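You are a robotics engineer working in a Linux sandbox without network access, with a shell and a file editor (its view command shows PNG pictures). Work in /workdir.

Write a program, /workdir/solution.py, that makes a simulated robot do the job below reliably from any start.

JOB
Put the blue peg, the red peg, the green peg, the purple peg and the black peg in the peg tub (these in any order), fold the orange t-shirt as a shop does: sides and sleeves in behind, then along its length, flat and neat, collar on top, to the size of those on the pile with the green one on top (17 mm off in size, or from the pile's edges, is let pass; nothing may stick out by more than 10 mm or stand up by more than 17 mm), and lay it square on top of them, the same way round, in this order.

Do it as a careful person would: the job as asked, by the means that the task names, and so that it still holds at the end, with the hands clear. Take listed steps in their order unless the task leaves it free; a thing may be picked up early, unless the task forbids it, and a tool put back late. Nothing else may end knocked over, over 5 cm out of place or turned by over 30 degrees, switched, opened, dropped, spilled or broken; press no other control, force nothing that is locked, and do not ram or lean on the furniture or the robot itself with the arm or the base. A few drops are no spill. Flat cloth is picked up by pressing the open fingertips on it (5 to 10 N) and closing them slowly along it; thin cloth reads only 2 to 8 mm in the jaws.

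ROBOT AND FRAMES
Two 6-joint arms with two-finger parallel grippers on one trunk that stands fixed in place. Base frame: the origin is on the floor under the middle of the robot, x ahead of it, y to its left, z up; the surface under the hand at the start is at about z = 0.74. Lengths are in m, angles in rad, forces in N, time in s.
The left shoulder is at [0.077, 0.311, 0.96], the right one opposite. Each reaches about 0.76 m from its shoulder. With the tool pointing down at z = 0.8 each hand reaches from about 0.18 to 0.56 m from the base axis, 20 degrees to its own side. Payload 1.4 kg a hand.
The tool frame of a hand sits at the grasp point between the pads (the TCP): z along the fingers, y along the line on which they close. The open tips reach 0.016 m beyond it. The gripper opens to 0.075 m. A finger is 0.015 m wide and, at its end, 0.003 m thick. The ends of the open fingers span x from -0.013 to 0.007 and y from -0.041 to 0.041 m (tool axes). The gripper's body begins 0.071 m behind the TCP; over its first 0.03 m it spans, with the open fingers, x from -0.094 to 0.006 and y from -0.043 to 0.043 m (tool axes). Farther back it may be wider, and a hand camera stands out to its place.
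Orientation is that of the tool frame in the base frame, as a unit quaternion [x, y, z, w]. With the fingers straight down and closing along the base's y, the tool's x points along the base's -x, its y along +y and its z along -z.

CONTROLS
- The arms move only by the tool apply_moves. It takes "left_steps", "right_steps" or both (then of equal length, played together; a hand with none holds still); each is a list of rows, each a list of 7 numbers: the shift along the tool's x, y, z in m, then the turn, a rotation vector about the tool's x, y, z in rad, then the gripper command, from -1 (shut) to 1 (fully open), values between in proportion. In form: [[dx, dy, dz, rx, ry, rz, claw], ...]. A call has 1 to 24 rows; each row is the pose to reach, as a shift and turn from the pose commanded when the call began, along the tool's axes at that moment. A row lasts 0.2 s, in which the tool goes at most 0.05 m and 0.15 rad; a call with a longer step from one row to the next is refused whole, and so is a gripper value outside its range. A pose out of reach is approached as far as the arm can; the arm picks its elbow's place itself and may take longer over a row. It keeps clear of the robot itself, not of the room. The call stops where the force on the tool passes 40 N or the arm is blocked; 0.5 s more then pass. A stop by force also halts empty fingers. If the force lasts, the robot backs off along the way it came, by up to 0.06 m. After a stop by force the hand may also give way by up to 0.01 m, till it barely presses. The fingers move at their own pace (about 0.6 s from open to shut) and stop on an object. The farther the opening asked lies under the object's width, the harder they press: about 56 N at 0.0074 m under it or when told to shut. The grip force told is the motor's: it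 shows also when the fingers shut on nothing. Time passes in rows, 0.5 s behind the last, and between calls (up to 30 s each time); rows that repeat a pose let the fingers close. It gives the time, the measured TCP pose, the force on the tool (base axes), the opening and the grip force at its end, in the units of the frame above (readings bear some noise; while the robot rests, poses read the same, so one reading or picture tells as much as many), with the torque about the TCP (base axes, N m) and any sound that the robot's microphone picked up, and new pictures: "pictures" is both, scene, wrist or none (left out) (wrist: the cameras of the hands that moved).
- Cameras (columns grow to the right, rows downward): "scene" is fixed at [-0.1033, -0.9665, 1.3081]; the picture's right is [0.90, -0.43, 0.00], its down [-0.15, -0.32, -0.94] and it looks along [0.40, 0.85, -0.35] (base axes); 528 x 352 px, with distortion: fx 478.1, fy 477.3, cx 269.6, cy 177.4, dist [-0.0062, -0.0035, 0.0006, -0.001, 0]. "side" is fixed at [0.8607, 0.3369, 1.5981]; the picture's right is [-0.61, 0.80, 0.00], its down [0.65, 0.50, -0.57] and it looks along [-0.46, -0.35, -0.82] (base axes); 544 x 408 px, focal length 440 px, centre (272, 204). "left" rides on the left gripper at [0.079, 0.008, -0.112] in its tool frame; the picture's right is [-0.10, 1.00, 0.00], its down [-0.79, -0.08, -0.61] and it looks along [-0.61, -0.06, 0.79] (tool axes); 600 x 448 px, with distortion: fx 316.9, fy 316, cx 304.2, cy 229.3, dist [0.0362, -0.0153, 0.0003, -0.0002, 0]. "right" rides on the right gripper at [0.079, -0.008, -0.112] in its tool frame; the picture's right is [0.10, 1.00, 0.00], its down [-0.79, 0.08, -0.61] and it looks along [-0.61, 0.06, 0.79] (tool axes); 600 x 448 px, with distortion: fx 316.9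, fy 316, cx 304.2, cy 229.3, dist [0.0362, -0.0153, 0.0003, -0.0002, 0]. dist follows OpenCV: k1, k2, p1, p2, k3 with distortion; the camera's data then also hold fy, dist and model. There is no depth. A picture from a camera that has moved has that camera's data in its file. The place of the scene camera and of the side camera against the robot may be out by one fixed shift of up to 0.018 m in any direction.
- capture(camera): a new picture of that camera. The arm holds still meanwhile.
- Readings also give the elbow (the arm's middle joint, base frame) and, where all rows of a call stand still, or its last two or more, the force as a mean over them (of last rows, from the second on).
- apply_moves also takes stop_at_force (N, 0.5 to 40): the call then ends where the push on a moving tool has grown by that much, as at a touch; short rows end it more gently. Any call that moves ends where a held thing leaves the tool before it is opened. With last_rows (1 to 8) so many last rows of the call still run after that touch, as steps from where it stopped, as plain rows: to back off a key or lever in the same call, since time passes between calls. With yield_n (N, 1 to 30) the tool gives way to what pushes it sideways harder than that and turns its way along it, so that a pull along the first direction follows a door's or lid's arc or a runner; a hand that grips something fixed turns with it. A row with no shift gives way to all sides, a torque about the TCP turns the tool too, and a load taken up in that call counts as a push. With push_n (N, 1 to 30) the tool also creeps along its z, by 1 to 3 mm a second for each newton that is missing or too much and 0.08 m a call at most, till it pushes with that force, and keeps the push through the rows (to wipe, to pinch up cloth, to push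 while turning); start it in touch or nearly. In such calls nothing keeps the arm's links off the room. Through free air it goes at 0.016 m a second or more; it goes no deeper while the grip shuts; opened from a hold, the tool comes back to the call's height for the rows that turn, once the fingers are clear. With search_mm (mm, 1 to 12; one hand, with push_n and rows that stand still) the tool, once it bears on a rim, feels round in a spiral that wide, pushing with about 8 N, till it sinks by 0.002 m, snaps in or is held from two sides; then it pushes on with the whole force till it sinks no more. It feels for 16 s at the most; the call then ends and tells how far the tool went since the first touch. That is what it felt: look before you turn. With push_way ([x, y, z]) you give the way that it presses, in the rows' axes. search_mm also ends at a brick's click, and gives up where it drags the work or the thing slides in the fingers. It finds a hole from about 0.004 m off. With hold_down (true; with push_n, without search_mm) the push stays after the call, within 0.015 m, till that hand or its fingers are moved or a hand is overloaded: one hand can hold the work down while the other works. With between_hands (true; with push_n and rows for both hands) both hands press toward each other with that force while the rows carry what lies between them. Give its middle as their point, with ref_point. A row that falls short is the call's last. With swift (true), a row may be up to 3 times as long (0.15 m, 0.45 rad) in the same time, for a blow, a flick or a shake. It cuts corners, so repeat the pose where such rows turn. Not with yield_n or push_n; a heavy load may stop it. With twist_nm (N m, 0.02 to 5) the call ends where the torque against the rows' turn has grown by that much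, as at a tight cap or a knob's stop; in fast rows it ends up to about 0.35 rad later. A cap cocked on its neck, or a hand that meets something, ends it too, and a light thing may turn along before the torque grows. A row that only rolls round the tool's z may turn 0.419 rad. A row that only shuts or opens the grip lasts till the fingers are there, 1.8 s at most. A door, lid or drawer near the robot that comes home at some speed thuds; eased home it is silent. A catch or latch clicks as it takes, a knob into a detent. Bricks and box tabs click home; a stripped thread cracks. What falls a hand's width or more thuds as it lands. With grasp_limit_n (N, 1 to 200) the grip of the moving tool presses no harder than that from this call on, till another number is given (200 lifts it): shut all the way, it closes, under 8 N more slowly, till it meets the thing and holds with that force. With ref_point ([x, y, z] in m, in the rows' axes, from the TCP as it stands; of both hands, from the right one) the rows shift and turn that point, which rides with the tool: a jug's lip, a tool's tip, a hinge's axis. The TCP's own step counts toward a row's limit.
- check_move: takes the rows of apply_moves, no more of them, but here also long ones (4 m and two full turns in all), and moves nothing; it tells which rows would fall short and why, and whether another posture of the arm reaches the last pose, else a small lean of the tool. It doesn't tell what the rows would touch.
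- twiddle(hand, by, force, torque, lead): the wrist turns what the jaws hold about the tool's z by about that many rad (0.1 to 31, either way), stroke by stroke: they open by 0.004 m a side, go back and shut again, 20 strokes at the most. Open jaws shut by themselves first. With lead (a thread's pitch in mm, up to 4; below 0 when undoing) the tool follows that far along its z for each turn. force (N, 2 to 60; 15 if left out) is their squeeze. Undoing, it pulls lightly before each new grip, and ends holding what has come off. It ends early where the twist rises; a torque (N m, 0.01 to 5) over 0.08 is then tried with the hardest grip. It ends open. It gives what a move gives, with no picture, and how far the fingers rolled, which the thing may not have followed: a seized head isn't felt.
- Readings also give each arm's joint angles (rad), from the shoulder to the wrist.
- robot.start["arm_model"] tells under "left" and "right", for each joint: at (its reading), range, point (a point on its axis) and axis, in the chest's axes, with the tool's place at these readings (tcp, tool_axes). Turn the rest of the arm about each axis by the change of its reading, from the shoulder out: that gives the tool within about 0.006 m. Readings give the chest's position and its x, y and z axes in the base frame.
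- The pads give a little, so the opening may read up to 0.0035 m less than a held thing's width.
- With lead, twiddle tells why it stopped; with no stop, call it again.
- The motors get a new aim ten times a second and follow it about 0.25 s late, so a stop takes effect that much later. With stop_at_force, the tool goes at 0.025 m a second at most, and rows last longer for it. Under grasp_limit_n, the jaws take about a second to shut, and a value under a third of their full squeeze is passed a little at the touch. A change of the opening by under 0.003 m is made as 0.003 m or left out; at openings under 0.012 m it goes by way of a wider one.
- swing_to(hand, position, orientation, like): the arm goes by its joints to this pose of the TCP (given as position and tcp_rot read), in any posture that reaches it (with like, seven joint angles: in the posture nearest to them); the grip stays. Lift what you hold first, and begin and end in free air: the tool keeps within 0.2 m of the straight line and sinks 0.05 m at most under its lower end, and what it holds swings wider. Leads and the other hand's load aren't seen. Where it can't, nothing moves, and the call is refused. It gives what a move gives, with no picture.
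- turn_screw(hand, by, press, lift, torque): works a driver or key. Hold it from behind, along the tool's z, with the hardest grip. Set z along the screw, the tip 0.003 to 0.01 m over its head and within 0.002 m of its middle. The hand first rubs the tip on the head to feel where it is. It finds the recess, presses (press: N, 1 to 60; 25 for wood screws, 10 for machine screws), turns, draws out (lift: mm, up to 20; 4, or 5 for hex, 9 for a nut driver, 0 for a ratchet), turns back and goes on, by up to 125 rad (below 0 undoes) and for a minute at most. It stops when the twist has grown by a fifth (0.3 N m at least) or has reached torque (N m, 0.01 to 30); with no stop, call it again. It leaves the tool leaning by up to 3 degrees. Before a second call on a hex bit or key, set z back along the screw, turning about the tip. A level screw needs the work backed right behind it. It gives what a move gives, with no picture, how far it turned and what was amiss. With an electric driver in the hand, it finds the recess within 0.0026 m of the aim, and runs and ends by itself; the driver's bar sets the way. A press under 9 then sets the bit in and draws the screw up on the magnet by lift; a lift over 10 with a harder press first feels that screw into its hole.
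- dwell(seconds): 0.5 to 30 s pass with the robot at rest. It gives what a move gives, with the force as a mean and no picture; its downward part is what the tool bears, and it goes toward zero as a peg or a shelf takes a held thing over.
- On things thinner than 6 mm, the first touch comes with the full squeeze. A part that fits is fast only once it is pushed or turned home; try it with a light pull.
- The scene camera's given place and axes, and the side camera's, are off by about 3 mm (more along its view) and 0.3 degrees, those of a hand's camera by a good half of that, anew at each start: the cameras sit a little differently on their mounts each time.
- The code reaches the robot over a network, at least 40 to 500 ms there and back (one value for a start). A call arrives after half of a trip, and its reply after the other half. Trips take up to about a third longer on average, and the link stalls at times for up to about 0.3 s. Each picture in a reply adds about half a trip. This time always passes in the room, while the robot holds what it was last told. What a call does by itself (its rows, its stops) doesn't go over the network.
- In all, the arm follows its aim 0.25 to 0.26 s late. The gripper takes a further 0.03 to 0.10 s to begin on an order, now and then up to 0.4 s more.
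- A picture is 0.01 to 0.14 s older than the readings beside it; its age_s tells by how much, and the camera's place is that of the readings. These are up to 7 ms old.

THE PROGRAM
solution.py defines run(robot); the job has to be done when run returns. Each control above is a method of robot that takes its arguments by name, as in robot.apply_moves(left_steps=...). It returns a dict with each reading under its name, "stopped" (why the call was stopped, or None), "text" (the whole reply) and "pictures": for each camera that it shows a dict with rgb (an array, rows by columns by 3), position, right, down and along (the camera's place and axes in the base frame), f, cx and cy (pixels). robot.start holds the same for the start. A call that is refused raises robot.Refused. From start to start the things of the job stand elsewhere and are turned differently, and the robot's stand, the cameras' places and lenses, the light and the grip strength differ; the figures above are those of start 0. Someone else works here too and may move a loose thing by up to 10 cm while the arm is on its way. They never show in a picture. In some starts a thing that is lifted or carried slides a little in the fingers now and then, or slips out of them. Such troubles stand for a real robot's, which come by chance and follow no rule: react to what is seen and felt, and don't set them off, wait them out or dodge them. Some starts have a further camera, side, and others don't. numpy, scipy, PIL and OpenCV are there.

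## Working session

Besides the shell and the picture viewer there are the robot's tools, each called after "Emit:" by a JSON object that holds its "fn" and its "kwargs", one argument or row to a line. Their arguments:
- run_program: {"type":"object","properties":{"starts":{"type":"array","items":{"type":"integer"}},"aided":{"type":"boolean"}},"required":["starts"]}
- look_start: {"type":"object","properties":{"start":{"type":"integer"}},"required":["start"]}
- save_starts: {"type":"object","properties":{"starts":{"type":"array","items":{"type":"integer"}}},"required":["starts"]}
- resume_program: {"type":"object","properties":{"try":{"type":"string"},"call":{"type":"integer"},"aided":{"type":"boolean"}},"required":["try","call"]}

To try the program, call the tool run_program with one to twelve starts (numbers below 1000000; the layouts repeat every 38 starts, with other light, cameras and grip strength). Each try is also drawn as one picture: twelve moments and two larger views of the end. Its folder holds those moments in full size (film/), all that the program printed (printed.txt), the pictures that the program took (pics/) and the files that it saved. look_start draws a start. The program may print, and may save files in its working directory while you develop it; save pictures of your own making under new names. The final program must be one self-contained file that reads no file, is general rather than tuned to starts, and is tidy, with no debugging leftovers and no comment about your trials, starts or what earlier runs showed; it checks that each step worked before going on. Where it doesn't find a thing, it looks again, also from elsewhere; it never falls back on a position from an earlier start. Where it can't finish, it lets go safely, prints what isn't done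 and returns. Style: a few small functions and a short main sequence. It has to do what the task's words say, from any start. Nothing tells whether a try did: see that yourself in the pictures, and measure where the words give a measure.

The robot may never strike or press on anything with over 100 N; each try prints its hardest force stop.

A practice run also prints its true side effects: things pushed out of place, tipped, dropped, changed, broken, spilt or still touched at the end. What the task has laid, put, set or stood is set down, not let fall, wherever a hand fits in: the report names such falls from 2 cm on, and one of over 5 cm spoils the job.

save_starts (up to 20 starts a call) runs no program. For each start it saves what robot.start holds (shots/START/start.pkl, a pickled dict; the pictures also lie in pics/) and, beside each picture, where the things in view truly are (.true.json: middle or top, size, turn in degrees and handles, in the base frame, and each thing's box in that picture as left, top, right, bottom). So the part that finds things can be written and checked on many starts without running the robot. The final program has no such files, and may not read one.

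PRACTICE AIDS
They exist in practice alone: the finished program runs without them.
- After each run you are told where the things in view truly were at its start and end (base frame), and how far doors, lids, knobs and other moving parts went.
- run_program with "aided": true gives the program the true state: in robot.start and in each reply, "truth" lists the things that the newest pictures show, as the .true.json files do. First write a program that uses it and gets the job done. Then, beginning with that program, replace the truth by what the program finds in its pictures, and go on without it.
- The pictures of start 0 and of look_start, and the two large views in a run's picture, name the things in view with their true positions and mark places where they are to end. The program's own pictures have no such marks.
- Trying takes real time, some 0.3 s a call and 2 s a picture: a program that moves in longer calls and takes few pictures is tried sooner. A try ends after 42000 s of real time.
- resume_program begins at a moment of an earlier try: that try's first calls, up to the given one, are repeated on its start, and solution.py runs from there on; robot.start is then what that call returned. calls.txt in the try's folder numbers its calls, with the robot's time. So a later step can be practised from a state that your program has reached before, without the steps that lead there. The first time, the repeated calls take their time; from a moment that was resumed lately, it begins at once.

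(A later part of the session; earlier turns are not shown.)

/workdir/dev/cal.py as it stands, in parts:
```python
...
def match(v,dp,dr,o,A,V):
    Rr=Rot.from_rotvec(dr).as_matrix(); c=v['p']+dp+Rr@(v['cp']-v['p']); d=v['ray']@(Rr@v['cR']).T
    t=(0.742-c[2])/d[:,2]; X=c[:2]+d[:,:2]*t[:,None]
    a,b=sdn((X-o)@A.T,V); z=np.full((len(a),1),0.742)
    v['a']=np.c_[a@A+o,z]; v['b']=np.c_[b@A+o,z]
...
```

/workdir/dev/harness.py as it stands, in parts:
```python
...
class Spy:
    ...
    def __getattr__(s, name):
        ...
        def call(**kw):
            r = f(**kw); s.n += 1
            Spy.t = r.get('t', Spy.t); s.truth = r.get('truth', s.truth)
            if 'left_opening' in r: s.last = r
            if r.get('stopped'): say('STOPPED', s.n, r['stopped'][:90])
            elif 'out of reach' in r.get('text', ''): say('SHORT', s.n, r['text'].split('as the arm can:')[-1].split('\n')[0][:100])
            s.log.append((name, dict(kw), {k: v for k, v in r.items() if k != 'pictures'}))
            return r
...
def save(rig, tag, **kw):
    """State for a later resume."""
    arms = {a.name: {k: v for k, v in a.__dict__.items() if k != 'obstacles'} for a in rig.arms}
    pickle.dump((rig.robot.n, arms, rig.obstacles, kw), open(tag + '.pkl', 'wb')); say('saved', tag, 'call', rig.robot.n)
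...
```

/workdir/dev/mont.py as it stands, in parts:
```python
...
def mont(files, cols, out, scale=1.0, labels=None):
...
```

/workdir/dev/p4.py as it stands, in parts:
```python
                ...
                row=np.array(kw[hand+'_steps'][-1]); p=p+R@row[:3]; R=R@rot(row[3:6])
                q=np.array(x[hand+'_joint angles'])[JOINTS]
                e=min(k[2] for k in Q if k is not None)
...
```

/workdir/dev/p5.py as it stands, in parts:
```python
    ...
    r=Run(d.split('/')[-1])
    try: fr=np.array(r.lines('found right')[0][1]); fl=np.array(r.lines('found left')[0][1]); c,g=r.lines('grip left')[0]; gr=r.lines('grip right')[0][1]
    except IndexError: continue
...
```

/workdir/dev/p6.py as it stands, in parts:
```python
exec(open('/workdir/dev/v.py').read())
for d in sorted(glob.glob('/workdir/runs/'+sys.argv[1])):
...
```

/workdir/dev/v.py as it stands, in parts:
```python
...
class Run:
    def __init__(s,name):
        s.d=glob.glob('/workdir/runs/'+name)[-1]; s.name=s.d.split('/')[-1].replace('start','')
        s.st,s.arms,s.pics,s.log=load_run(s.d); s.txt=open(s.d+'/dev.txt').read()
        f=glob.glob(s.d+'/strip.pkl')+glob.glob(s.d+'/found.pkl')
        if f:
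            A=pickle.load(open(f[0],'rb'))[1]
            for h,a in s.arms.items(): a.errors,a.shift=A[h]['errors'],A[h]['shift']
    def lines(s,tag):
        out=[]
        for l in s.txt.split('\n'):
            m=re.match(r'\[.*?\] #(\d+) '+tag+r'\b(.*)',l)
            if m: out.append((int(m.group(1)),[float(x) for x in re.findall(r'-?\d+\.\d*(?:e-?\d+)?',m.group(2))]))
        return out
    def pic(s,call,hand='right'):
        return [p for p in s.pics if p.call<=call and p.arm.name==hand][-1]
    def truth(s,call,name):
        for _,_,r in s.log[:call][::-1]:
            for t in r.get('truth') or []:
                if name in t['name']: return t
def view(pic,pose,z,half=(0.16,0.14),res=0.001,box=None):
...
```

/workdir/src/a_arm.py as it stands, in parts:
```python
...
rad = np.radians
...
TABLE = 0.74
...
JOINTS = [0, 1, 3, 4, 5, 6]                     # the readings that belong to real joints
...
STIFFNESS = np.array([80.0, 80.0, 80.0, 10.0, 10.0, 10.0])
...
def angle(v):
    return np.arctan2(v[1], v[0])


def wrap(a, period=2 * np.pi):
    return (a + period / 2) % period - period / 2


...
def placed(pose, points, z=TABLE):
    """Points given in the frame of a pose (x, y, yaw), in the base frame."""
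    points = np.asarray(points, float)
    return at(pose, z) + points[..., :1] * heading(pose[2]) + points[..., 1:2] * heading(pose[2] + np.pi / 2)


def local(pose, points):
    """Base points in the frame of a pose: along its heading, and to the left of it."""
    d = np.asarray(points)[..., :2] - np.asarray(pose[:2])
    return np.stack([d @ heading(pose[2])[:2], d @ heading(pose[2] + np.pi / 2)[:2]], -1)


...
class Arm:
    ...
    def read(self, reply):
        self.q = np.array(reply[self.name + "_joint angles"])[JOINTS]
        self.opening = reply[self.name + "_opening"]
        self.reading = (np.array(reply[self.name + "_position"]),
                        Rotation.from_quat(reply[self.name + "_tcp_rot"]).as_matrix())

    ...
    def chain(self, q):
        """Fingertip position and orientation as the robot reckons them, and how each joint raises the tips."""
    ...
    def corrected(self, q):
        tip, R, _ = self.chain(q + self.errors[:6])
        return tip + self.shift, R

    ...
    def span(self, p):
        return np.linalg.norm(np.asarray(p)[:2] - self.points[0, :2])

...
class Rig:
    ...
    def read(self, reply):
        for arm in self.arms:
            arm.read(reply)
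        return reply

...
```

```bash
cd /workdir; cat > dev/p7.py <<'E'
exec(open('/workdir/dev/v.py').read())
rows={}
for d in sorted(glob.glob('/workdir/runs/'+sys.argv[1])):
    r=Run(d.split('/')[-1]); L=r.txt.split('\n'); kind=None; n=0; pk=False
    for i,l in enumerate(L):
        m=re.match(r'\[.*?\] #(\d+) (\w+)(.*)',l)
        if not m: continue
        c,tag,rest=int(m.group(1)),m.group(2),m.group(3); v=[float(x) for x in re.findall(r'-?\d+\.\d*(?:e-?\d+)?',rest)]
        if tag=='packet': pk=True
        if tag=='corner': kind='hemcorner' if v[0]<0.1 else 'sleeve'; n=0
        if tag=='grip' and 'offset' in rest: kind='fold' if pk else 'hem'; n=0; T={}
        if tag in('slide','packet','pile'): kind=None
        if kind and tag in('touch','shut'):
            hand='left' if kind in('hem','fold') and n%2 else 'right'; n+=1
            a=r.arms[hand]; x=[x for _,_,x in r.log[:c] if 'left_opening' in x][-1]; q=np.array(x[hand+'_joint angles'])[JOINTS]; p,R=a.corrected(q); J=a.chain(q)[2]
            key=kind+' '+hand
            if tag=='touch': rows.setdefault(key,[]).append([r.name,a.span(p),1/(J**2/STIFFNESS).sum(),(p[2]-TABLE)*1e3,v[2],v[3]])
            else: rows[key][-1]+=[(p[2]-TABLE)*1e3,v[3],v[4]*1e3]
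for k,R in rows.items():
    R=[x for x in R if len(x)==9]; A=np.array([x[1:] for x in R]); print(k,len(R),'span kz z errz F | z F open'); print('  mean',A.mean(0).round(2),'\n  sd  ',A.std(0).round(2))
    for x in sorted(R,key=lambda x:-max(x[5],x[7]))[:5]: print('   hi',x[0],np.round(x[1:],2))
    for x in sorted(R,key=lambda x:x[8])[:4]: print('   thin',x[0],np.round(x[1:],2))
E
python3 dev/p7.py '01[79]*'; grep -B3 -A3 STOPPED runs/019_start{126,127,118}/dev.txt | cut -d/ -f3- | cut -c1-150
```

```text
hemcorner right 48 span kz z errz F | z F open
  mean [  0.3  735.55   1.81   0.69  10.15   2.69   6.87   3.08] 
  sd   [  0.04 191.04   2.11   1.95   3.23   1.81   3.68   0.53]
   hi 019_117 [   0.25 1094.24    3.3     2.3    15.8     3.76   20.7     3.4 ]
   hi 019_119 [   0.22 1355.41    4.19    0.7     5.4     3.72   17.5     2.2 ]
   hi 019_116 [  0.24 982.33   2.78   1.9   11.8    3.35  17.2    2.3 ]
   hi 019_126 [   0.23 1097.1     2.21    1.4    16.4     2.76    9.9     2.5 ]
   hi 017_77 [  0.21 846.44   6.14   5.2   15.5    6.84  15.8    3.6 ]
   thin 019_142 [  0.32 623.02   2.56   1.7    9.1    2.92   4.     2.  ]
   thin 017_103 [  0.25 921.64   2.07   1.2   10.2    2.6    3.6    2.2 ]
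   thin 017_97 [  0.32 650.83  -1.68  -2.5    8.6   -0.36   3.5    2.2 ]
   thin 019_119 [   0.22 1355.41    4.19    0.7     5.4     3.72   17.5     2.2 ]
sleeve right 52 span kz z errz F | z F open
  mean [  0.55 211.02   2.84   1.95   9.72   4.44   5.65   2.47] 
  sd   [ 0.03 41.31  3.66  3.66  2.89  3.51  1.68  0.72]
   hi 019_144 [  0.57 196.91   4.16   3.2   15.3    5.79   7.8    2.1 ]
   hi 017_109 [  0.55 220.55   5.42   4.5   14.5    6.51   9.1    3.3 ]
   hi 017_76 [  0.57 189.05   5.41   4.5   14.5    7.83   8.1    3.2 ]
   hi 017_87 [  0.58 176.46   6.06   5.2   14.5    6.29   7.9    2.9 ]
   hi 019_123 [  0.56 193.96   4.02   3.1   13.9    5.77   8.7    3.5 ]
   thin 017_77 [  0.56 199.38  10.13   9.3    9.8   10.94   5.7    0.  ]
   thin 019_137 [  0.58 176.38   4.23   3.3    7.7    5.75   2.5    0.9 ]
   thin 017_97 [  0.53 229.99  -1.36  -2.3    1.9   -1.13   1.3    1.3 ]
   thin 017_86 [  0.56 202.51   1.35   0.5   10.6    3.34   5.4    1.5 ]
hem right 24 span kz z errz F | z F open
  mean [  0.25 921.58   5.49   4.16  21.9    6.72  15.5    5.02] 
  sd   [  0.03 203.21   2.43   1.94   6.57   2.34   4.32   5.76]
   hi 019_117 [   0.21 1057.1     6.45    5.5    37.2    11.23    6.4    32.5 ]
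   hi 017_77 [   0.21 1256.26    9.47    8.6    30.7    11.43   23.3     4.3 ]
   hi 019_126 [   0.21 1193.36    5.35    4.5    30.2     7.51   22.2     2.5 ]
   hi 017_103 [   0.21 1132.31    6.44    5.6    27.1     7.83   18.      3.2 ]
   hi 019_136 [   0.21 1124.85    5.99    5.2    26.8     7.78   18.2     4.3 ]
   thin 019_126 [   0.21 1193.36    5.35    4.5    30.2     7.51   22.2     2.5 ]
   thin 019_137 [  0.25 845.52   0.79  -0.1   18.7    2.51  14.1    2.9 ]
   thin 017_100 [  0.28 767.4    3.79   3.    16.     4.67  12.5    3.  ]
   thin 019_123 [  0.27 764.78   2.55   1.7   16.3    3.7   13.1    3.  ]
hem left 24 span kz z errz F | z F open
  mean [  0.51 220.14   8.19   6.8    9.87   9.52   7.59   4.8 ] 
  sd   [ 0.02 21.32  2.11  2.22  2.08  2.02  1.53  3.99]
   hi 017_100 [  0.48 236.33   9.59   8.7   13.1   10.36   8.     4.3 ]
   hi 019_117 [  0.5  208.81  10.44   9.6   12.7   13.16   2.4   23.8 ]
   hi 017_86 [  0.48 242.5    9.1    8.2   12.6   10.6    8.6    3.7 ]
   hi 019_127 [  0.52 201.77   7.98   7.1   11.8    9.71   8.8    4.3 ]
   hi 017_101 [  0.49 244.65   8.97   8.2   11.7   10.47   9.4    4.5 ]
   thin 017_77 [  0.48 271.2    6.25   5.4   10.1    7.79   7.3    2.9 ]
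   thin 017_110 [  0.46 260.39   2.73   1.9    9.6    3.64   8.2    3.1 ]
   thin 017_103 [  0.51 211.37   5.69   4.9   10.8    7.76   7.3    3.2 ]
   thin 019_117 [  0.5  205.4   13.49   0.6    2.7   11.39   8.7    3.2 ]
fold right 21 span kz z errz F | z F open
  mean [  0.45 326.04   6.72   5.86  10.42   9.31   7.47   6.12] 
  sd   [ 0.03 42.61  2.68  2.69  1.57  2.51  1.32  0.8 ]
   hi 017_77 [  0.43 342.02  12.99  12.1   13.6   15.84  10.3    6.5 ]
   hi 017_109 [  0.39 419.6    8.99   8.2   13.2   10.77  10.2    5.9 ]
   hi 019_116 [  0.44 344.42   9.15   8.3   13.1   11.16   7.8    6.9 ]
   hi 019_127 [  0.39 399.3    6.35   5.4   12.8    9.42   9.4    6.1 ]
   hi 017_110 [  0.51 254.83  10.08   9.2   11.3   12.41   8.7    6.2 ]
   thin 019_136 [  0.41 372.53   5.8    5.     9.     8.09   5.7    4.6 ]
   thin 019_137 [  0.47 284.54   2.69   1.8    8.4    5.05   6.2    4.6 ]
   thin 017_97 [  0.43 334.9    2.51   1.6   10.1    5.47   6.1    4.8 ]
   thin 017_103 [  0.43 343.32   6.97   6.1   11.1    8.88   7.6    5.  ]
fold left 21 span kz z errz F | z F open
  mean [  0.47 287.32   7.85   6.98  10.44  10.2    7.49   6.82] 
  sd   [ 0.02 34.08  2.57  2.57  1.87  2.25  1.22  1.1 ]
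   hi 019_127 [  0.5  219.49  12.85  12.    13.7   13.87   7.5    4.1 ]
   hi 019_136 [  0.47 234.09  11.8   10.9   13.3   12.99   6.     4.  ]
   hi 019_126 [  0.44 310.95   6.71   5.8   12.8    9.98   8.6    6.7 ]
   hi 017_77 [  0.44 340.36   8.27   7.4   12.1   10.44   7.8    8.3 ]
   hi 017_93 [  0.48 282.52   8.98   8.1   12.1   11.57   9.     8.  ]
   thin 019_136 [  0.47 234.09  11.8   10.9   13.3   12.99   6.     4.  ]
   thin 019_127 [  0.5  219.49  12.85  12.    13.7   13.87   7.5    4.1 ]
   thin 019_130 [  0.45 312.24   9.03   8.1    9.    10.65   7.5    6.1 ]
   thin 017_87 [  0.5  256.13   8.98   8.1   11.    11.23   8.     6.4 ]
dev.txt-[493.9|5847] #244 dragged [0.004  0.0096 0.0062] err [-4.1 -9.6 -6. ] tilt 2 Fz 4.4 open 0.0745 grip 0.1
dev.txt-[497.9|5928] #247 packet [ 0.3269 -0.0098  3.1609] [0.2351 0.1906] fit [0.2173 0.1848] 0.0012 TRUE [0.335, -0.013]  top 0.772
dev.txt-[508.5|5962] #252 pile [ 0.2997 -0.5576 -0.0616] TRUE [0.305, -0.552] -95.0
dev.txt:[519.7|5993] STOPPED 258 stopped in row 5 (right hand): the force on the tool passed its limit at 40 N (the reading
dev.txt-[521.7|6004] #260 touch err [-0.1  0.1  0.7] tilt 0 Fz 1.9 open 0.0748 grip 0.0
dev.txt-[529.4|6040] #262 dragged [0.0054 0.0067 0.0031] err [-5.4 -6.7 -3. ] tilt 1 Fz 5.5 open 0.0748 grip 0.1
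dev.txt-[545.2|6076] #268 pile [ 0.3801 -0.2305  0.0439] TRUE [0.382, -0.231] -88.0
--
dev.txt-[107.7| 550] #62 grip err [-4.4  1.9 -3.1] tilt 6 Fz 5.8 open 0.0209 grip 53.5
dev.txt-[112.2| 585] #65 tub [0.4803 0.1231 2.1214] [0.4803 0.1205 2.1164] err [-0.4  1.1  2. ] tilt 2 Fz -2.4 open 0.0209 grip 53.4
dev.txt-[118.2| 629] #70 down [0.4744 0.1067 0.7706] err [ 0.3 -1.   2.8] tilt 5 Fz 1.0 open 0.0209 grip 53.7
dev.txt:[124.4| 658] STOPPED 72 stopped in row 17 (left hand): the arm was blocked (arm near the robot's body); the comman
dev.txt-[126.1| 667] #75 green [ 0.2283 -0.0677  0.7612] None
dev.txt-[131.0| 688] SHORT 78  row 8 (row 8: the arm would meet the robot's body; short by 0.023 m and 0.017 rad)
dev.txt-[131.8| 694] #80 green [ 0.2302 -0.0654  0.7551] [ 0.2275 -0.0678  0.7435]
--
dev.txt-[253.5|1365] #150 dragged [ 0.0063 -0.0007  0.0006] err [-6.5  0.8 -0.6] tilt 19 Fz 4.5 open 0.0751 grip 0.0
dev.txt-[264.8|1462] #155 shirt [ 0.2451 -0.2673  0.0054] [-0.0113  0.005  -0.0187] top 0.748
dev.txt-[269.0|1479] #157 corner -1 [0.    0.166] line 0.082 off [ 0.0126 -0.0016]
dev.txt:[274.5|1531] STOPPED 162 stopped in row 3 (right hand): the force on the tool passed its limit at 40 N (the reading
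dev.txt-[276.2|1612] #164 touch err [-0.5 -0.3  0. ] tilt 5 Fz 2.0 open 0.0342 grip 0.1
dev.txt-[278.2|1722] #165 shut err [-2.  -4.7  2.9] tilt 3 Fz 7.3 open 0.0029 grip 21.8
dev.txt-[280.5|1854] #166 laid err [-5.5 -0.8  0.3] tilt 14 Fz 2.4 open 0.0026 grip 20.1
--
dev.txt-[ 97.2| 533] #51 tub [0.6532 0.1838 0.1757] [0.6524 0.1852 0.1764] err [5.2 1.5 2.8] tilt 16 Fz -2.4 open 0.0215 grip 51.9
dev.txt-[103.7| 578] #55 down [0.6459 0.2041 0.749 ] err [-3.9  0.1 -0. ] tilt 30 Fz 2.9 open 0.0215 grip 51.4
dev.txt-[109.0| 608] #58 blue [0.3263 0.2219 0.072 ] [0.3253 0.2203 0.0838]
dev.txt:[116.6| 646] STOPPED 63 stopped in row 4 (left hand): the force on the tool passed its limit at 46 N (the readings
dev.txt-[118.4| 654] #65 grip err [-0.7 -0.5 -0.1] tilt 17 Fz 0.9 open 0.046 grip 0.1
dev.txt-[122.9| 677] #68 green [0.3248 0.0963 2.502 ] [0.3221 0.0948 2.4905]
dev.txt-[130.0| 711] #71 grip err [-1.7  1.7 -0.8] tilt 30 Fz 11.0 open 0.0198 grip 52.1
```

```bash
cd /workdir; grep -h " base " runs/01[79]*/dev.txt | cut -c14-80 | paste - - ; cat > dev/p8.py <<'E'
exec(open('/workdir/dev/v.py').read())
F=[];L=[]
for d in sys.argv[1:]:
    r=Run(d); c,b=r.lines('base')[-1]; sh=[(k,v) for k,v in r.lines('shirt') if k<c][-1]; P=r.lines('packet')[0]
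    pose=np.r_[placed(sh[1][:3],(0.23,0))[:2],sh[1][2]]
    pics=[p for p in r.pics if p.call<=sh[0]][-2:]
    F+=[view(pics[0],pose,0.744,half=(0.27,0.16),res=0.0012),view(pics[1],pose,0.744,half=(0.27,0.16),res=0.0012),view(r.pic(c),pose,0.744,half=(0.27,0.16),res=0.0012),view(r.pic(P[0]),pose,0.75,half=(0.27,0.16),res=0.0012)]
    L+=[r.name,'strip','base %.2f'%b[2],'packet']
mont(F,8,'/workdir/dev/a.png',0.9,L)
E
python3 dev/p8.py 019_start{117,126,130,127,136,142}
```

```text
#218 base [ 0.0076 -0.0049] -0.0688 top 0.881	#226 base [ 0.0069 -0.001 ] 0.05 top 0.880
#215 base [ 0.0153 -0.0388] 0.0031 top 0.872	#205 base [0.0136 0.0046] -0.0031 top 0.889
#201 base [0.0065 0.002 ] -0.0344 top 0.880	#223 base [ 0.0168 -0.0049] 0.0031 top 0.881
#225 base [ 0.0139 -0.0095] 0.0281 top 0.875	#247 base [ 0.0161 -0.0209] -0.0469 top 0.876
#226 base [0.0115 0.0058] 0.0359 top 0.876	#220 base [ 0.0086 -0.0041] -0.0203 top 0.883
#203 base [0.0131 0.0099] 0.0031 top 0.881	#269 base [ 0.0172 -0.0132] -0.0469 top 0.881
#218 base [ 0.0155 -0.0094] -0.0719 top 0.876	#238 base [ 0.0014 -0.0045] 0.1203 top 0.882
#223 base [ 0.0127 -0.0026] -0.0844 top 0.885	#225 base [-0.0024  0.0125] -0.0344 top 0.880
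#227 base [ 0.0123 -0.0276] 0.0031 top 0.869	#251 base [ 0.0018 -0.0008] -0.0469 top 0.875
#216 base [ 0.0195 -0.0092] -0.0859 top 0.875	#243 base [ 0.0085 -0.0089] 0.0031 top 0.879
#219 base [0.0059 0.0135] -0.0469 top 0.881	#231 base [ 0.0026 -0.0003] -0.0844 top 0.884
#216 base [-0.0384  0.0751] 0.1703 top 0.885	
```

View /workdir/dev/a.png

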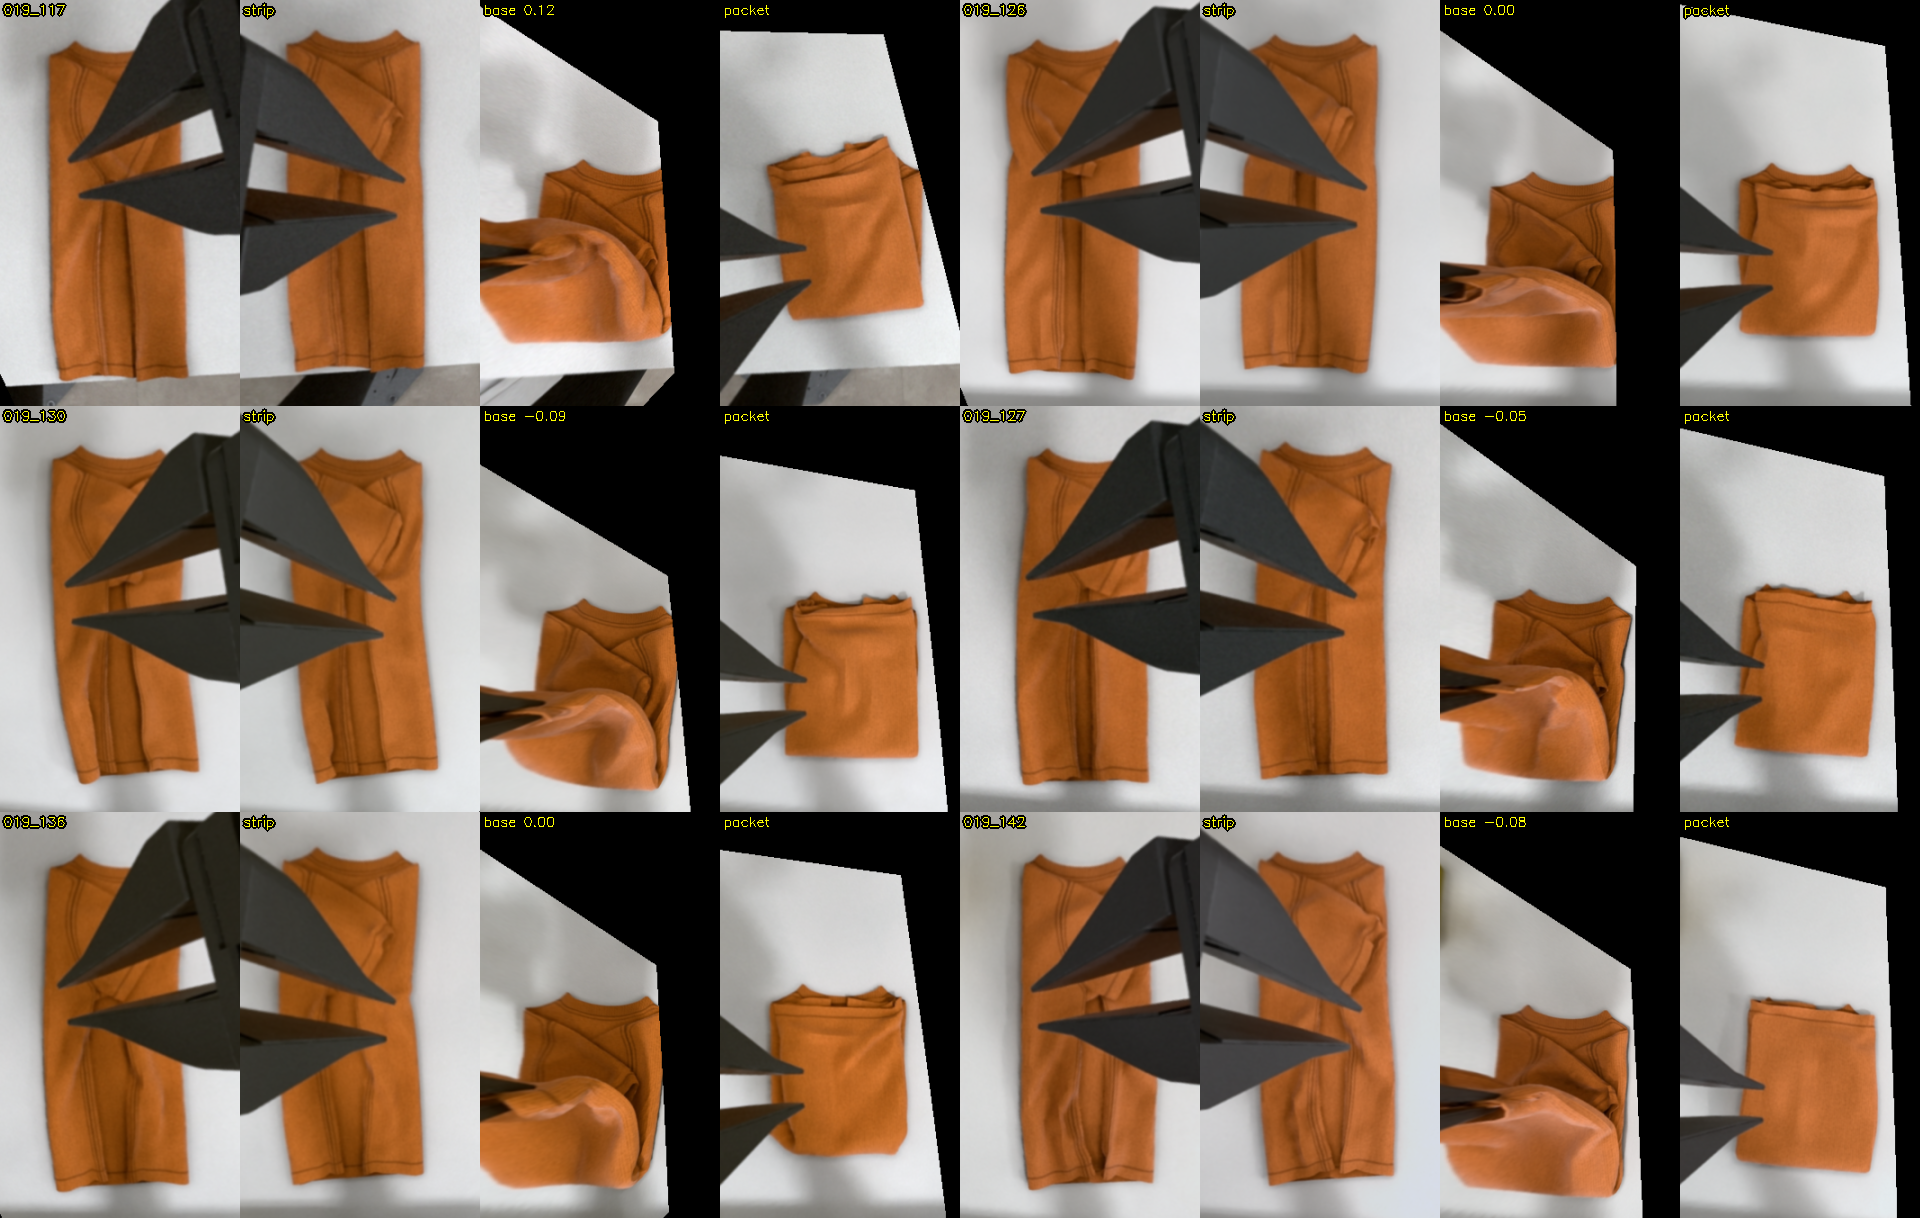

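```bash
cd /workdir; cat > dev/p9.py <<'E'
exec(open('/workdir/dev/v.py').read())
A=[]
for d in sorted(glob.glob('/workdir/runs/'+sys.argv[1])):
    r=Run(d.split('/')[-1])
    if not r.lines('LAID'): continue
    c,l=r.lines('LAID')[0]; pc=r.lines('probe')[-1][0]; dn=[k for k,v in r.lines('down') if pc<k<c][-1]
    g0=r.truth(pc,'green t'); P0=np.r_[g0['centre'][:2],rad(g0['yaw']+90)]
    kc,pk=[(k,v) for k,v in r.lines('packet') if pc<k<c-8][-1]; o0=r.truth(kc,'orange')
    def st(k):
        g=r.truth(k,'green t'); o=r.truth(k,'orange'); P=np.r_[g['centre'][:2],rad(g['yaw']+90)]
        return np.r_[local(P0,g['centre']),local(P,o['neck']),local(P,o['centre'])]*1e3
    x=[x for _,_,x in r.log[:dn] if 'left_opening' in x][-1]; H=[]
    for h in('right','left'):
        p,_=r.arms[h].corrected(np.array(x[h+'_joint angles'])[JOINTS]); H+=[*(local(P0,p)*1e3),(p[2]-0.782)*1e3]
    g=[v for k,v in r.lines('grip (?:right|left)') if pc<k<c][-2:]; sh=[k for k,v in r.lines('shut') if pc<k<c][-2]-1
    x=[x for _,_,x in r.log[:sh] if 'left_opening' in x][-1]; o1=r.truth(sh,'orange'); D=[]
    for h in('right','left'):
        p,_=r.arms[h].corrected(np.array(x[h+'_joint angles'])[JOINTS]); D.append((p[0]-o1['neck'][0])*1e3)
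    a,b=st(dn),st(c); A.append(np.r_[a,b-a,H,D,(o1['neck'][0]-o0['neck'][0])*1e3,pk[3]*1e3])
    print(r.name,'pile moved',a[:2].round(),'neck',a[2:4].round(),'ctr',a[4:].round(),'| release: pile',(b-a)[:2].round(),'neck',(b-a)[2:4].round(),'ctr',(b-a)[4:].round(),'| hands',np.round(H),'pinch-neck',np.round(A[-1][-4:]))
A=np.array(A); print(A.mean(0).round(1)); print(A.std(0).round(1))
E
python3 dev/p9.py '01[79]*' | cut -c1-240
```

```text
017_100 pile moved [-2.  0.] neck [104.   6.] ctr [-3.  1.] | release: pile [-1.  0.] neck [1. 1.] ctr [-1.  1.] | hands [-76. -70.  21. -69.  60.  23.] pinch-neck [182. 184.   1. 221.]
017_101 pile moved [-3. -0.] neck [115.  16.] ctr [10.  2.] | release: pile [0. 0.] neck [-1.  2.] ctr [-1.  1.] | hands [-73. -60.  22. -70.  55.  25.] pinch-neck [192. 188.   1. 218.]
017_103 pile moved [0. 0.] neck [111.  18.] ctr [1. 4.] | release: pile [0. 0.] neck [-2.  4.] ctr [-3.  1.] | hands [-75. -62.  22. -74.  60.  21.] pinch-neck [193. 182.   0. 226.]
017_109 pile moved [0. 0.] neck [ 96. -16.] ctr [-0. -5.] | release: pile [0. 0.] neck [-6. 11.] ctr [-3.  3.] | hands [-67. -62.  21. -78.  55.  23.] pinch-neck [186. 184.   0. 226.]
017_110 pile moved [0. 0.] neck [109.  10.] ctr [2. 3.] | release: pile [0. 0.] neck [1. 0.] ctr [0. 0.] | hands [-61. -62.  23. -74.  52.  22.] pinch-neck [199. 183.   0. 231.]
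017_111 pile moved [0. 0.] neck [106.  19.] ctr [5. 5.] | release: pile [0. 0.] neck [1. 0.] ctr [-1. -0.] | hands [-72. -61.  23. -76.  57.  21.] pinch-neck [188. 178.   0. 222.]
017_77 pile moved [-1. -0.] neck [105.  -8.] ctr [-7. -3.] | release: pile [0. 0.] neck [ 2. -1.] ctr [-2. -0.] | hands [-79. -64.  23. -71.  57.  25.] pinch-neck [180. 182.   1. 224.]
017_86 pile moved [-1.  1.] neck [118.  -9.] ctr [1. 4.] | release: pile [-1. -0.] neck [-13.  23.] ctr [-9.  7.] | hands [-73. -67.  22. -78.  53.  25.] pinch-neck [195. 198.   0. 235.]
017_87 pile moved [0. 0.] neck [115. -12.] ctr [9. 2.] | release: pile [-1.  1.] neck [1. 0.] ctr [-1. -1.] | hands [-74. -63.  23. -71.  62.  25.] pinch-neck [187. 182.   1. 220.]
017_93 pile moved [-1. -0.] neck [113.  -4.] ctr [6. 2.] | release: pile [-1.  1.] neck [ 2. -1.] ctr [-1. -0.] | hands [-65. -65.  23. -69.  59.  26.] pinch-neck [189. 191.   0. 226.]
017_97 pile moved [0. 0.] neck [105.  39.] ctr [ 1. 10.] | release: pile [-0.  1.] neck [0. 0.] ctr [-2. -0.] | hands [-63. -58.  21. -74.  52.  22.] pinch-neck [188. 175.   1. 217.]
019_116 pile moved [-1. -0.] neck [121.  -9.] ctr [ 7. -5.] | release: pile [0. 0.] neck [-4.  7.] ctr [-3.  2.] | hands [-77. -70.  22. -77.  48.  24.] pinch-neck [192. 190.   1. 223.]
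019_117 pile moved [-3.  0.] neck [102.  29.] ctr [-0. -1.] | release: pile [-22.   8.] neck [ 0. -2.] ctr [-1. -1.] | hands [-73. -72.  23. -73.  52.  22.] pinch-neck [177. 179.   1. 234.]
019_118 pile moved [-2. -0.] neck [111.   0.] ctr [ 5. -6.] | release: pile [0. 0.] neck [1. 1.] ctr [0. 0.] | hands [-71. -78.  23. -69.  53.  26.] pinch-neck [184. 184.   0. 220.]
019_123 pile moved [-4.  0.] neck [103. -18.] ctr [-3. -5.] | release: pile [0. 0.] neck [-1.  2.] ctr [-3.  2.] | hands [-70. -78.  23. -73.  50.  24.] pinch-neck [185. 193.   0. 222.]
019_126 pile moved [-2.  2.] neck [115.  -2.] ctr [-2.  0.] | release: pile [-3.  2.] neck [-6.  9.] ctr [-5.  2.] | hands [-78. -71.  22. -76.  51.  24.] pinch-neck [200. 200.   0. 235.]
019_127 pile moved [-2.  1.] neck [112. -26.] ctr [ 3. -2.] | release: pile [0. 0.] neck [1. 0.] ctr [0. 0.] | hands [-70. -67.  23. -71.  47.  26.] pinch-neck [186. 200.   3. 226.]
019_130 pile moved [-3.  0.] neck [108.  -9.] ctr [ 2. -3.] | release: pile [-6.  2.] neck [-3.  6.] ctr [-3.  1.] | hands [-75. -69.  21. -74.  54.  23.] pinch-neck [187. 192.   2. 223.]
019_136 pile moved [0. 0.] neck [119. -22.] ctr [-1. -9.] | release: pile [0. 0.] neck [0. 2.] ctr [-1.  1.] | hands [-73. -68.  22. -81.  55.  23.] pinch-neck [185. 193.   1. 234.]
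019_137 pile moved [0. 0.] neck [ 98. -11.] ctr [-11.  -2.] | release: pile [0. 0.] neck [-6. 16.] ctr [-8.  3.] | hands [-76. -78.  23. -75.  53.  21.] pinch-neck [190. 185.   0. 225.]
019_142 pile moved [0. 0.] neck [102. -30.] ctr [ -8. -10.] | release: pile [0. 0.] neck [-3.  3.] ctr [-4.  2.] | hands [-81. -74.  23. -82.  54.  23.] pinch-neck [184. 188.   2. 226.]
[ -1.2   0.2 109.   -2.    0.7  -0.8  -1.7   0.7  -1.6   4.   -2.4   1.1 -72.5 -67.5  22.3 -74.1  54.3  23.5 188.1 187.2   0.7 225.3]
[ 1.3  0.5  6.6 17.7  5.3  4.8  4.7  1.8  3.5  6.1  2.3  1.8  5.1  5.9  0.8  3.6  3.9  1.5  5.6  6.9  0.8  5.3]
```

```bash
cd /workdir; cat > dev/p10.py <<'E'
exec(open('/workdir/dev/v.py').read())
A=[];N=[]
names='grip hover touch shut open probe down cal hem dz yawpk neck0'.split()
for d in sorted(glob.glob('/workdir/runs/'+sys.argv[1])):
    r=Run(d.split('/')[-1])
    if not r.lines('LAID') or r.name in sys.argv[2:]: continue
    c,l=r.lines('LAID')[0]; pc=r.lines('probe')[-1][0]; dn=[k for k,v in r.lines('down') if pc<k<c][-1]
    kc,pk=[(k,v) for k,v in r.lines('packet') if pc<k<c-8][-1]; o0=r.truth(kc,'orange'); pile=np.array([v for k,v in r.lines('pile') if k<c][-1][:3])
    g0=r.truth(dn,'green t'); P=np.r_[g0['centre'][:2],rad(g0['yaw']+90)]; o=r.truth(dn,'orange')
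    # the body's own axis: from its centre to its neck
    n0=local(pk[:3],o0['neck'])-local(pk[:3],o0['centre']); n1=local(P,o['neck'])-local(P,o['centre'])
    turn=np.degrees(angle(n1)+angle(n0))      # mirrored by the flip
    g=[v for k,v in r.lines('grip (?:right|left)') if pc<k<c][-2:]; sp=abs(g[0][1]-g[1][1]); D=lambda a,b:np.degrees((a-b)/sp)
    sh=[v for k,v in r.lines('shut') if pc<k<c][-2:]; to=[v for k,v in r.lines('touch') if pc<k<c][-2:]; dv=[v for k,v in r.lines('down') if pc<k<c][-2:]
    pr={h:r.lines('probe '+h)[-1][1] for h in('right','left')}
    def q(k,h): return np.array([x for _,_,x in r.log[:k] if 'left_opening' in x][-1][h+'_joint angles'])[JOINTS]
    ks=[k for k,v in r.lines('shut') if pc<k<c][-2]
    S=[local(pk[:3],r.arms[h].corrected(q(ks,h))[0]) for h in('right','left')]; E=[local(pile,r.arms[h].corrected(q(dn,h))[0]) for h in('right','left')]
    fr=np.array(r.lines('found right')[0][1]); fl=np.array(r.lines('found left')[0][1]); p2=np.array([0.36,-0.08,0]); cal=(placed(fl[:3],local(fr[:3],p2))-p2)[0]
    hem=r.lines('grip left')[0][1][2]-r.lines('grip right')[0][1][2]
    A.append([turn,-D(S[0][0],S[1][0]),D(E[0][0],E[1][0]),-D(g[0][0],g[1][0]),D(g[0][2],g[1][2]),D(to[0][0],to[1][0])/1e3,D(sh[0][0],sh[1][0])/1e3,D(sh[0][-2],sh[1][-2]),D(pr['right'][0],pr['left'][0]),D(0,cal),D(0,hem),np.degrees(angle(n0)),np.degrees(wrap(pile[2]-P[2]))]); N.append(r.name)
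A=np.array(A); T='turn pick lay | grip hover touch shut open probe cal hem neck0 pileerr'.replace('| ','').split()
print('        ',' '.join(t.rjust(6) for t in T))
for n,a in zip(N,A): print(n.ljust(8),' '.join('%6.1f'%x for x in a))
print('mean    ',' '.join('%6.1f'%x for x in A.mean(0))); print('sd      ',' '.join('%6.1f'%x for x in A.std(0))); print('corr    ',' '.join('%6.2f'%x for x in np.corrcoef(A.T)[0]))
def fit(*k):
    X=np.c_[np.ones(len(A)),A[:,[T.index(x) for x in k]]]; w=np.linalg.lstsq(X,A[:,0],rcond=None)[0]; H=X@np.linalg.pinv(X); e=(A[:,0]-X@w)/(1-H.diagonal())
    print(k,w.round(2),'loo sd %.2f'%np.sqrt((e**2).mean()))
for k in (['pick'],['pick','lay'],['pick','lay','cal'],['pick','lay','probe'],['pick','lay','hem'],['pick','lay','hover'],['pick','lay','cal','probe'],['pick','lay','cal','open'],['pick','lay','cal','neck0'],['grip','hover','shut','lay','probe'],['grip','hover','shut','lay','cal'],['pick','lay','cal','pileerr']): fit(*k)
np.save('/tmp/A.npy',A)
E
python3 dev/p10.py '01[79]*' 019_117
```

```text
           turn   pick    lay   grip  hover  touch   shut   open  probe    cal    hem  neck0 pileerr
017_100    -0.9   -2.3   -3.7   -1.4   -1.0   -0.6   -0.3    0.1   -4.1   -2.9   -2.0   -3.2   -1.0
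017_101     5.5    1.5   -2.3   -0.8   -0.1    2.4    2.4   -1.0   -2.2   -1.5   -0.7   -2.3    1.2
017_103     7.0    2.0   -1.2   -1.2    2.0    1.0    0.9   -1.5   -1.5   -0.3   -0.2   -0.1    0.9
017_109    -5.7   -0.8    3.6   -4.1    3.2    0.3   -0.2   -0.3    0.8    0.1    1.9    1.0    1.6
017_110    10.9    5.4    4.9   -3.0    5.1    2.1    2.9   -0.7    1.7   -0.3   -2.2    7.2    1.2
017_111     6.9    2.8    0.0   -1.5    2.5    2.1    1.6   -0.1   -1.4   -1.3   -1.3   -0.6    1.9
017_77     -1.2    0.2   -5.1    0.2   -2.2    1.5    2.2   -0.7   -4.0   -1.1   -4.7    1.4    1.3
017_86     -3.7   -3.0    1.0   -4.0    3.0   -1.7   -2.3    0.0   -1.7    0.2    0.7    2.7    1.2
017_87     -1.8    2.8   -2.4   -0.6    4.7   -1.6   -1.3    0.1   -1.8   -2.3    0.8    5.8    1.5
017_93     -1.6   -0.7    0.1   -4.2    2.4    1.6    1.2   -0.6   -1.7   -2.4    2.1    1.7   -0.3
017_97     15.1    5.1    3.4   -1.2    8.9   -1.8   -2.6   -1.0    1.6    2.6    2.4   -0.3    1.6
019_116    -3.0    0.1   -2.1   -0.4    0.7   -0.6   -0.5   -0.1   -1.7    0.2   -1.0   -1.0    1.5
019_118     5.6    4.2   -2.4    0.2    1.2    1.9    3.4   -0.4   -1.5   -1.1   -2.7    2.4    1.0
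019_123    -6.4   -5.5    0.3   -1.9   -2.6   -1.0   -1.3   -0.3   -5.2   -5.9   -1.9    0.8   -3.0
019_126    -2.3   -2.5   -1.4   -1.9    0.9   -0.3   -1.8   -0.1   -4.7   -1.7   -0.3   -1.3   -1.5
019_127    -9.1  -10.3   -0.4   -2.0   -2.2   -3.4   -6.1    0.9   -5.0   -2.6   -3.7    3.7   -0.6
019_130    -5.4   -0.9   -2.3   -0.6    2.6   -2.0   -2.6    0.0   -1.1    0.3    0.8   -2.3    0.9
019_136    -9.9   -5.0    1.8   -4.1    0.8   -0.1   -1.7    0.2    1.2    0.8    0.4   -3.7    1.7
019_137    -0.3    3.6   -1.4    0.3    4.3   -0.3   -0.7   -1.0   -0.5   -1.3    1.0    4.2    0.9
019_142    -4.8   -0.7   -0.3   -0.8    2.0   -2.1   -1.8    0.1    0.8   -0.7    1.3    5.8    0.6
mean       -0.3   -0.2   -0.5   -1.7    1.8   -0.1   -0.4   -0.3   -1.6   -1.1   -0.5    1.1    0.6
sd          6.5    3.8    2.4    1.5    2.7    1.6    2.3    0.5    2.1    1.7    1.9    3.0    1.2
corr       1.00   0.81   0.20   0.26   0.56   0.49   0.54  -0.70   0.34   0.34   0.02   0.09   0.34
('pick',) [0.02 1.38] loo sd 4.42
('pick', 'lay') [0.2  1.37 0.37] loo sd 4.54
('pick', 'lay', 'cal') [ 0.05  1.39  0.4  -0.17] loo sd 4.76
('pick', 'lay', 'probe') [-1.81  1.79  1.17 -1.57] loo sd 3.93
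('pick', 'lay', 'hem') [-0.06  1.46  0.67 -0.95] loo sd 4.39
('pick', 'lay', 'hover') [ 1.32  1.6   0.65 -0.51] loo sd 4.96
('pick', 'lay', 'cal', 'probe') [-1.89  1.84  1.36  1.24 -2.5 ] loo sd 3.66
('pick', 'lay', 'cal', 'open') [-0.92  1.08  0.38 -0.08 -3.1 ] loo sd 4.80
('pick', 'lay', 'cal', 'neck0') [ 0.3   1.51  0.58 -0.45 -0.39] loo sd 5.40
('grip', 'hover', 'shut', 'lay', 'probe') [-0.64  2.24  1.63  1.75  1.52 -1.63] loo sd 4.74
('grip', 'hover', 'shut', 'lay', 'cal') [2.53 2.05 0.94 1.46 0.95 0.02] loo sd 5.58
('pick', 'lay', 'cal', 'pileerr') [ 2.1   1.55  0.3   0.76 -1.78] loo sd 4.85
```

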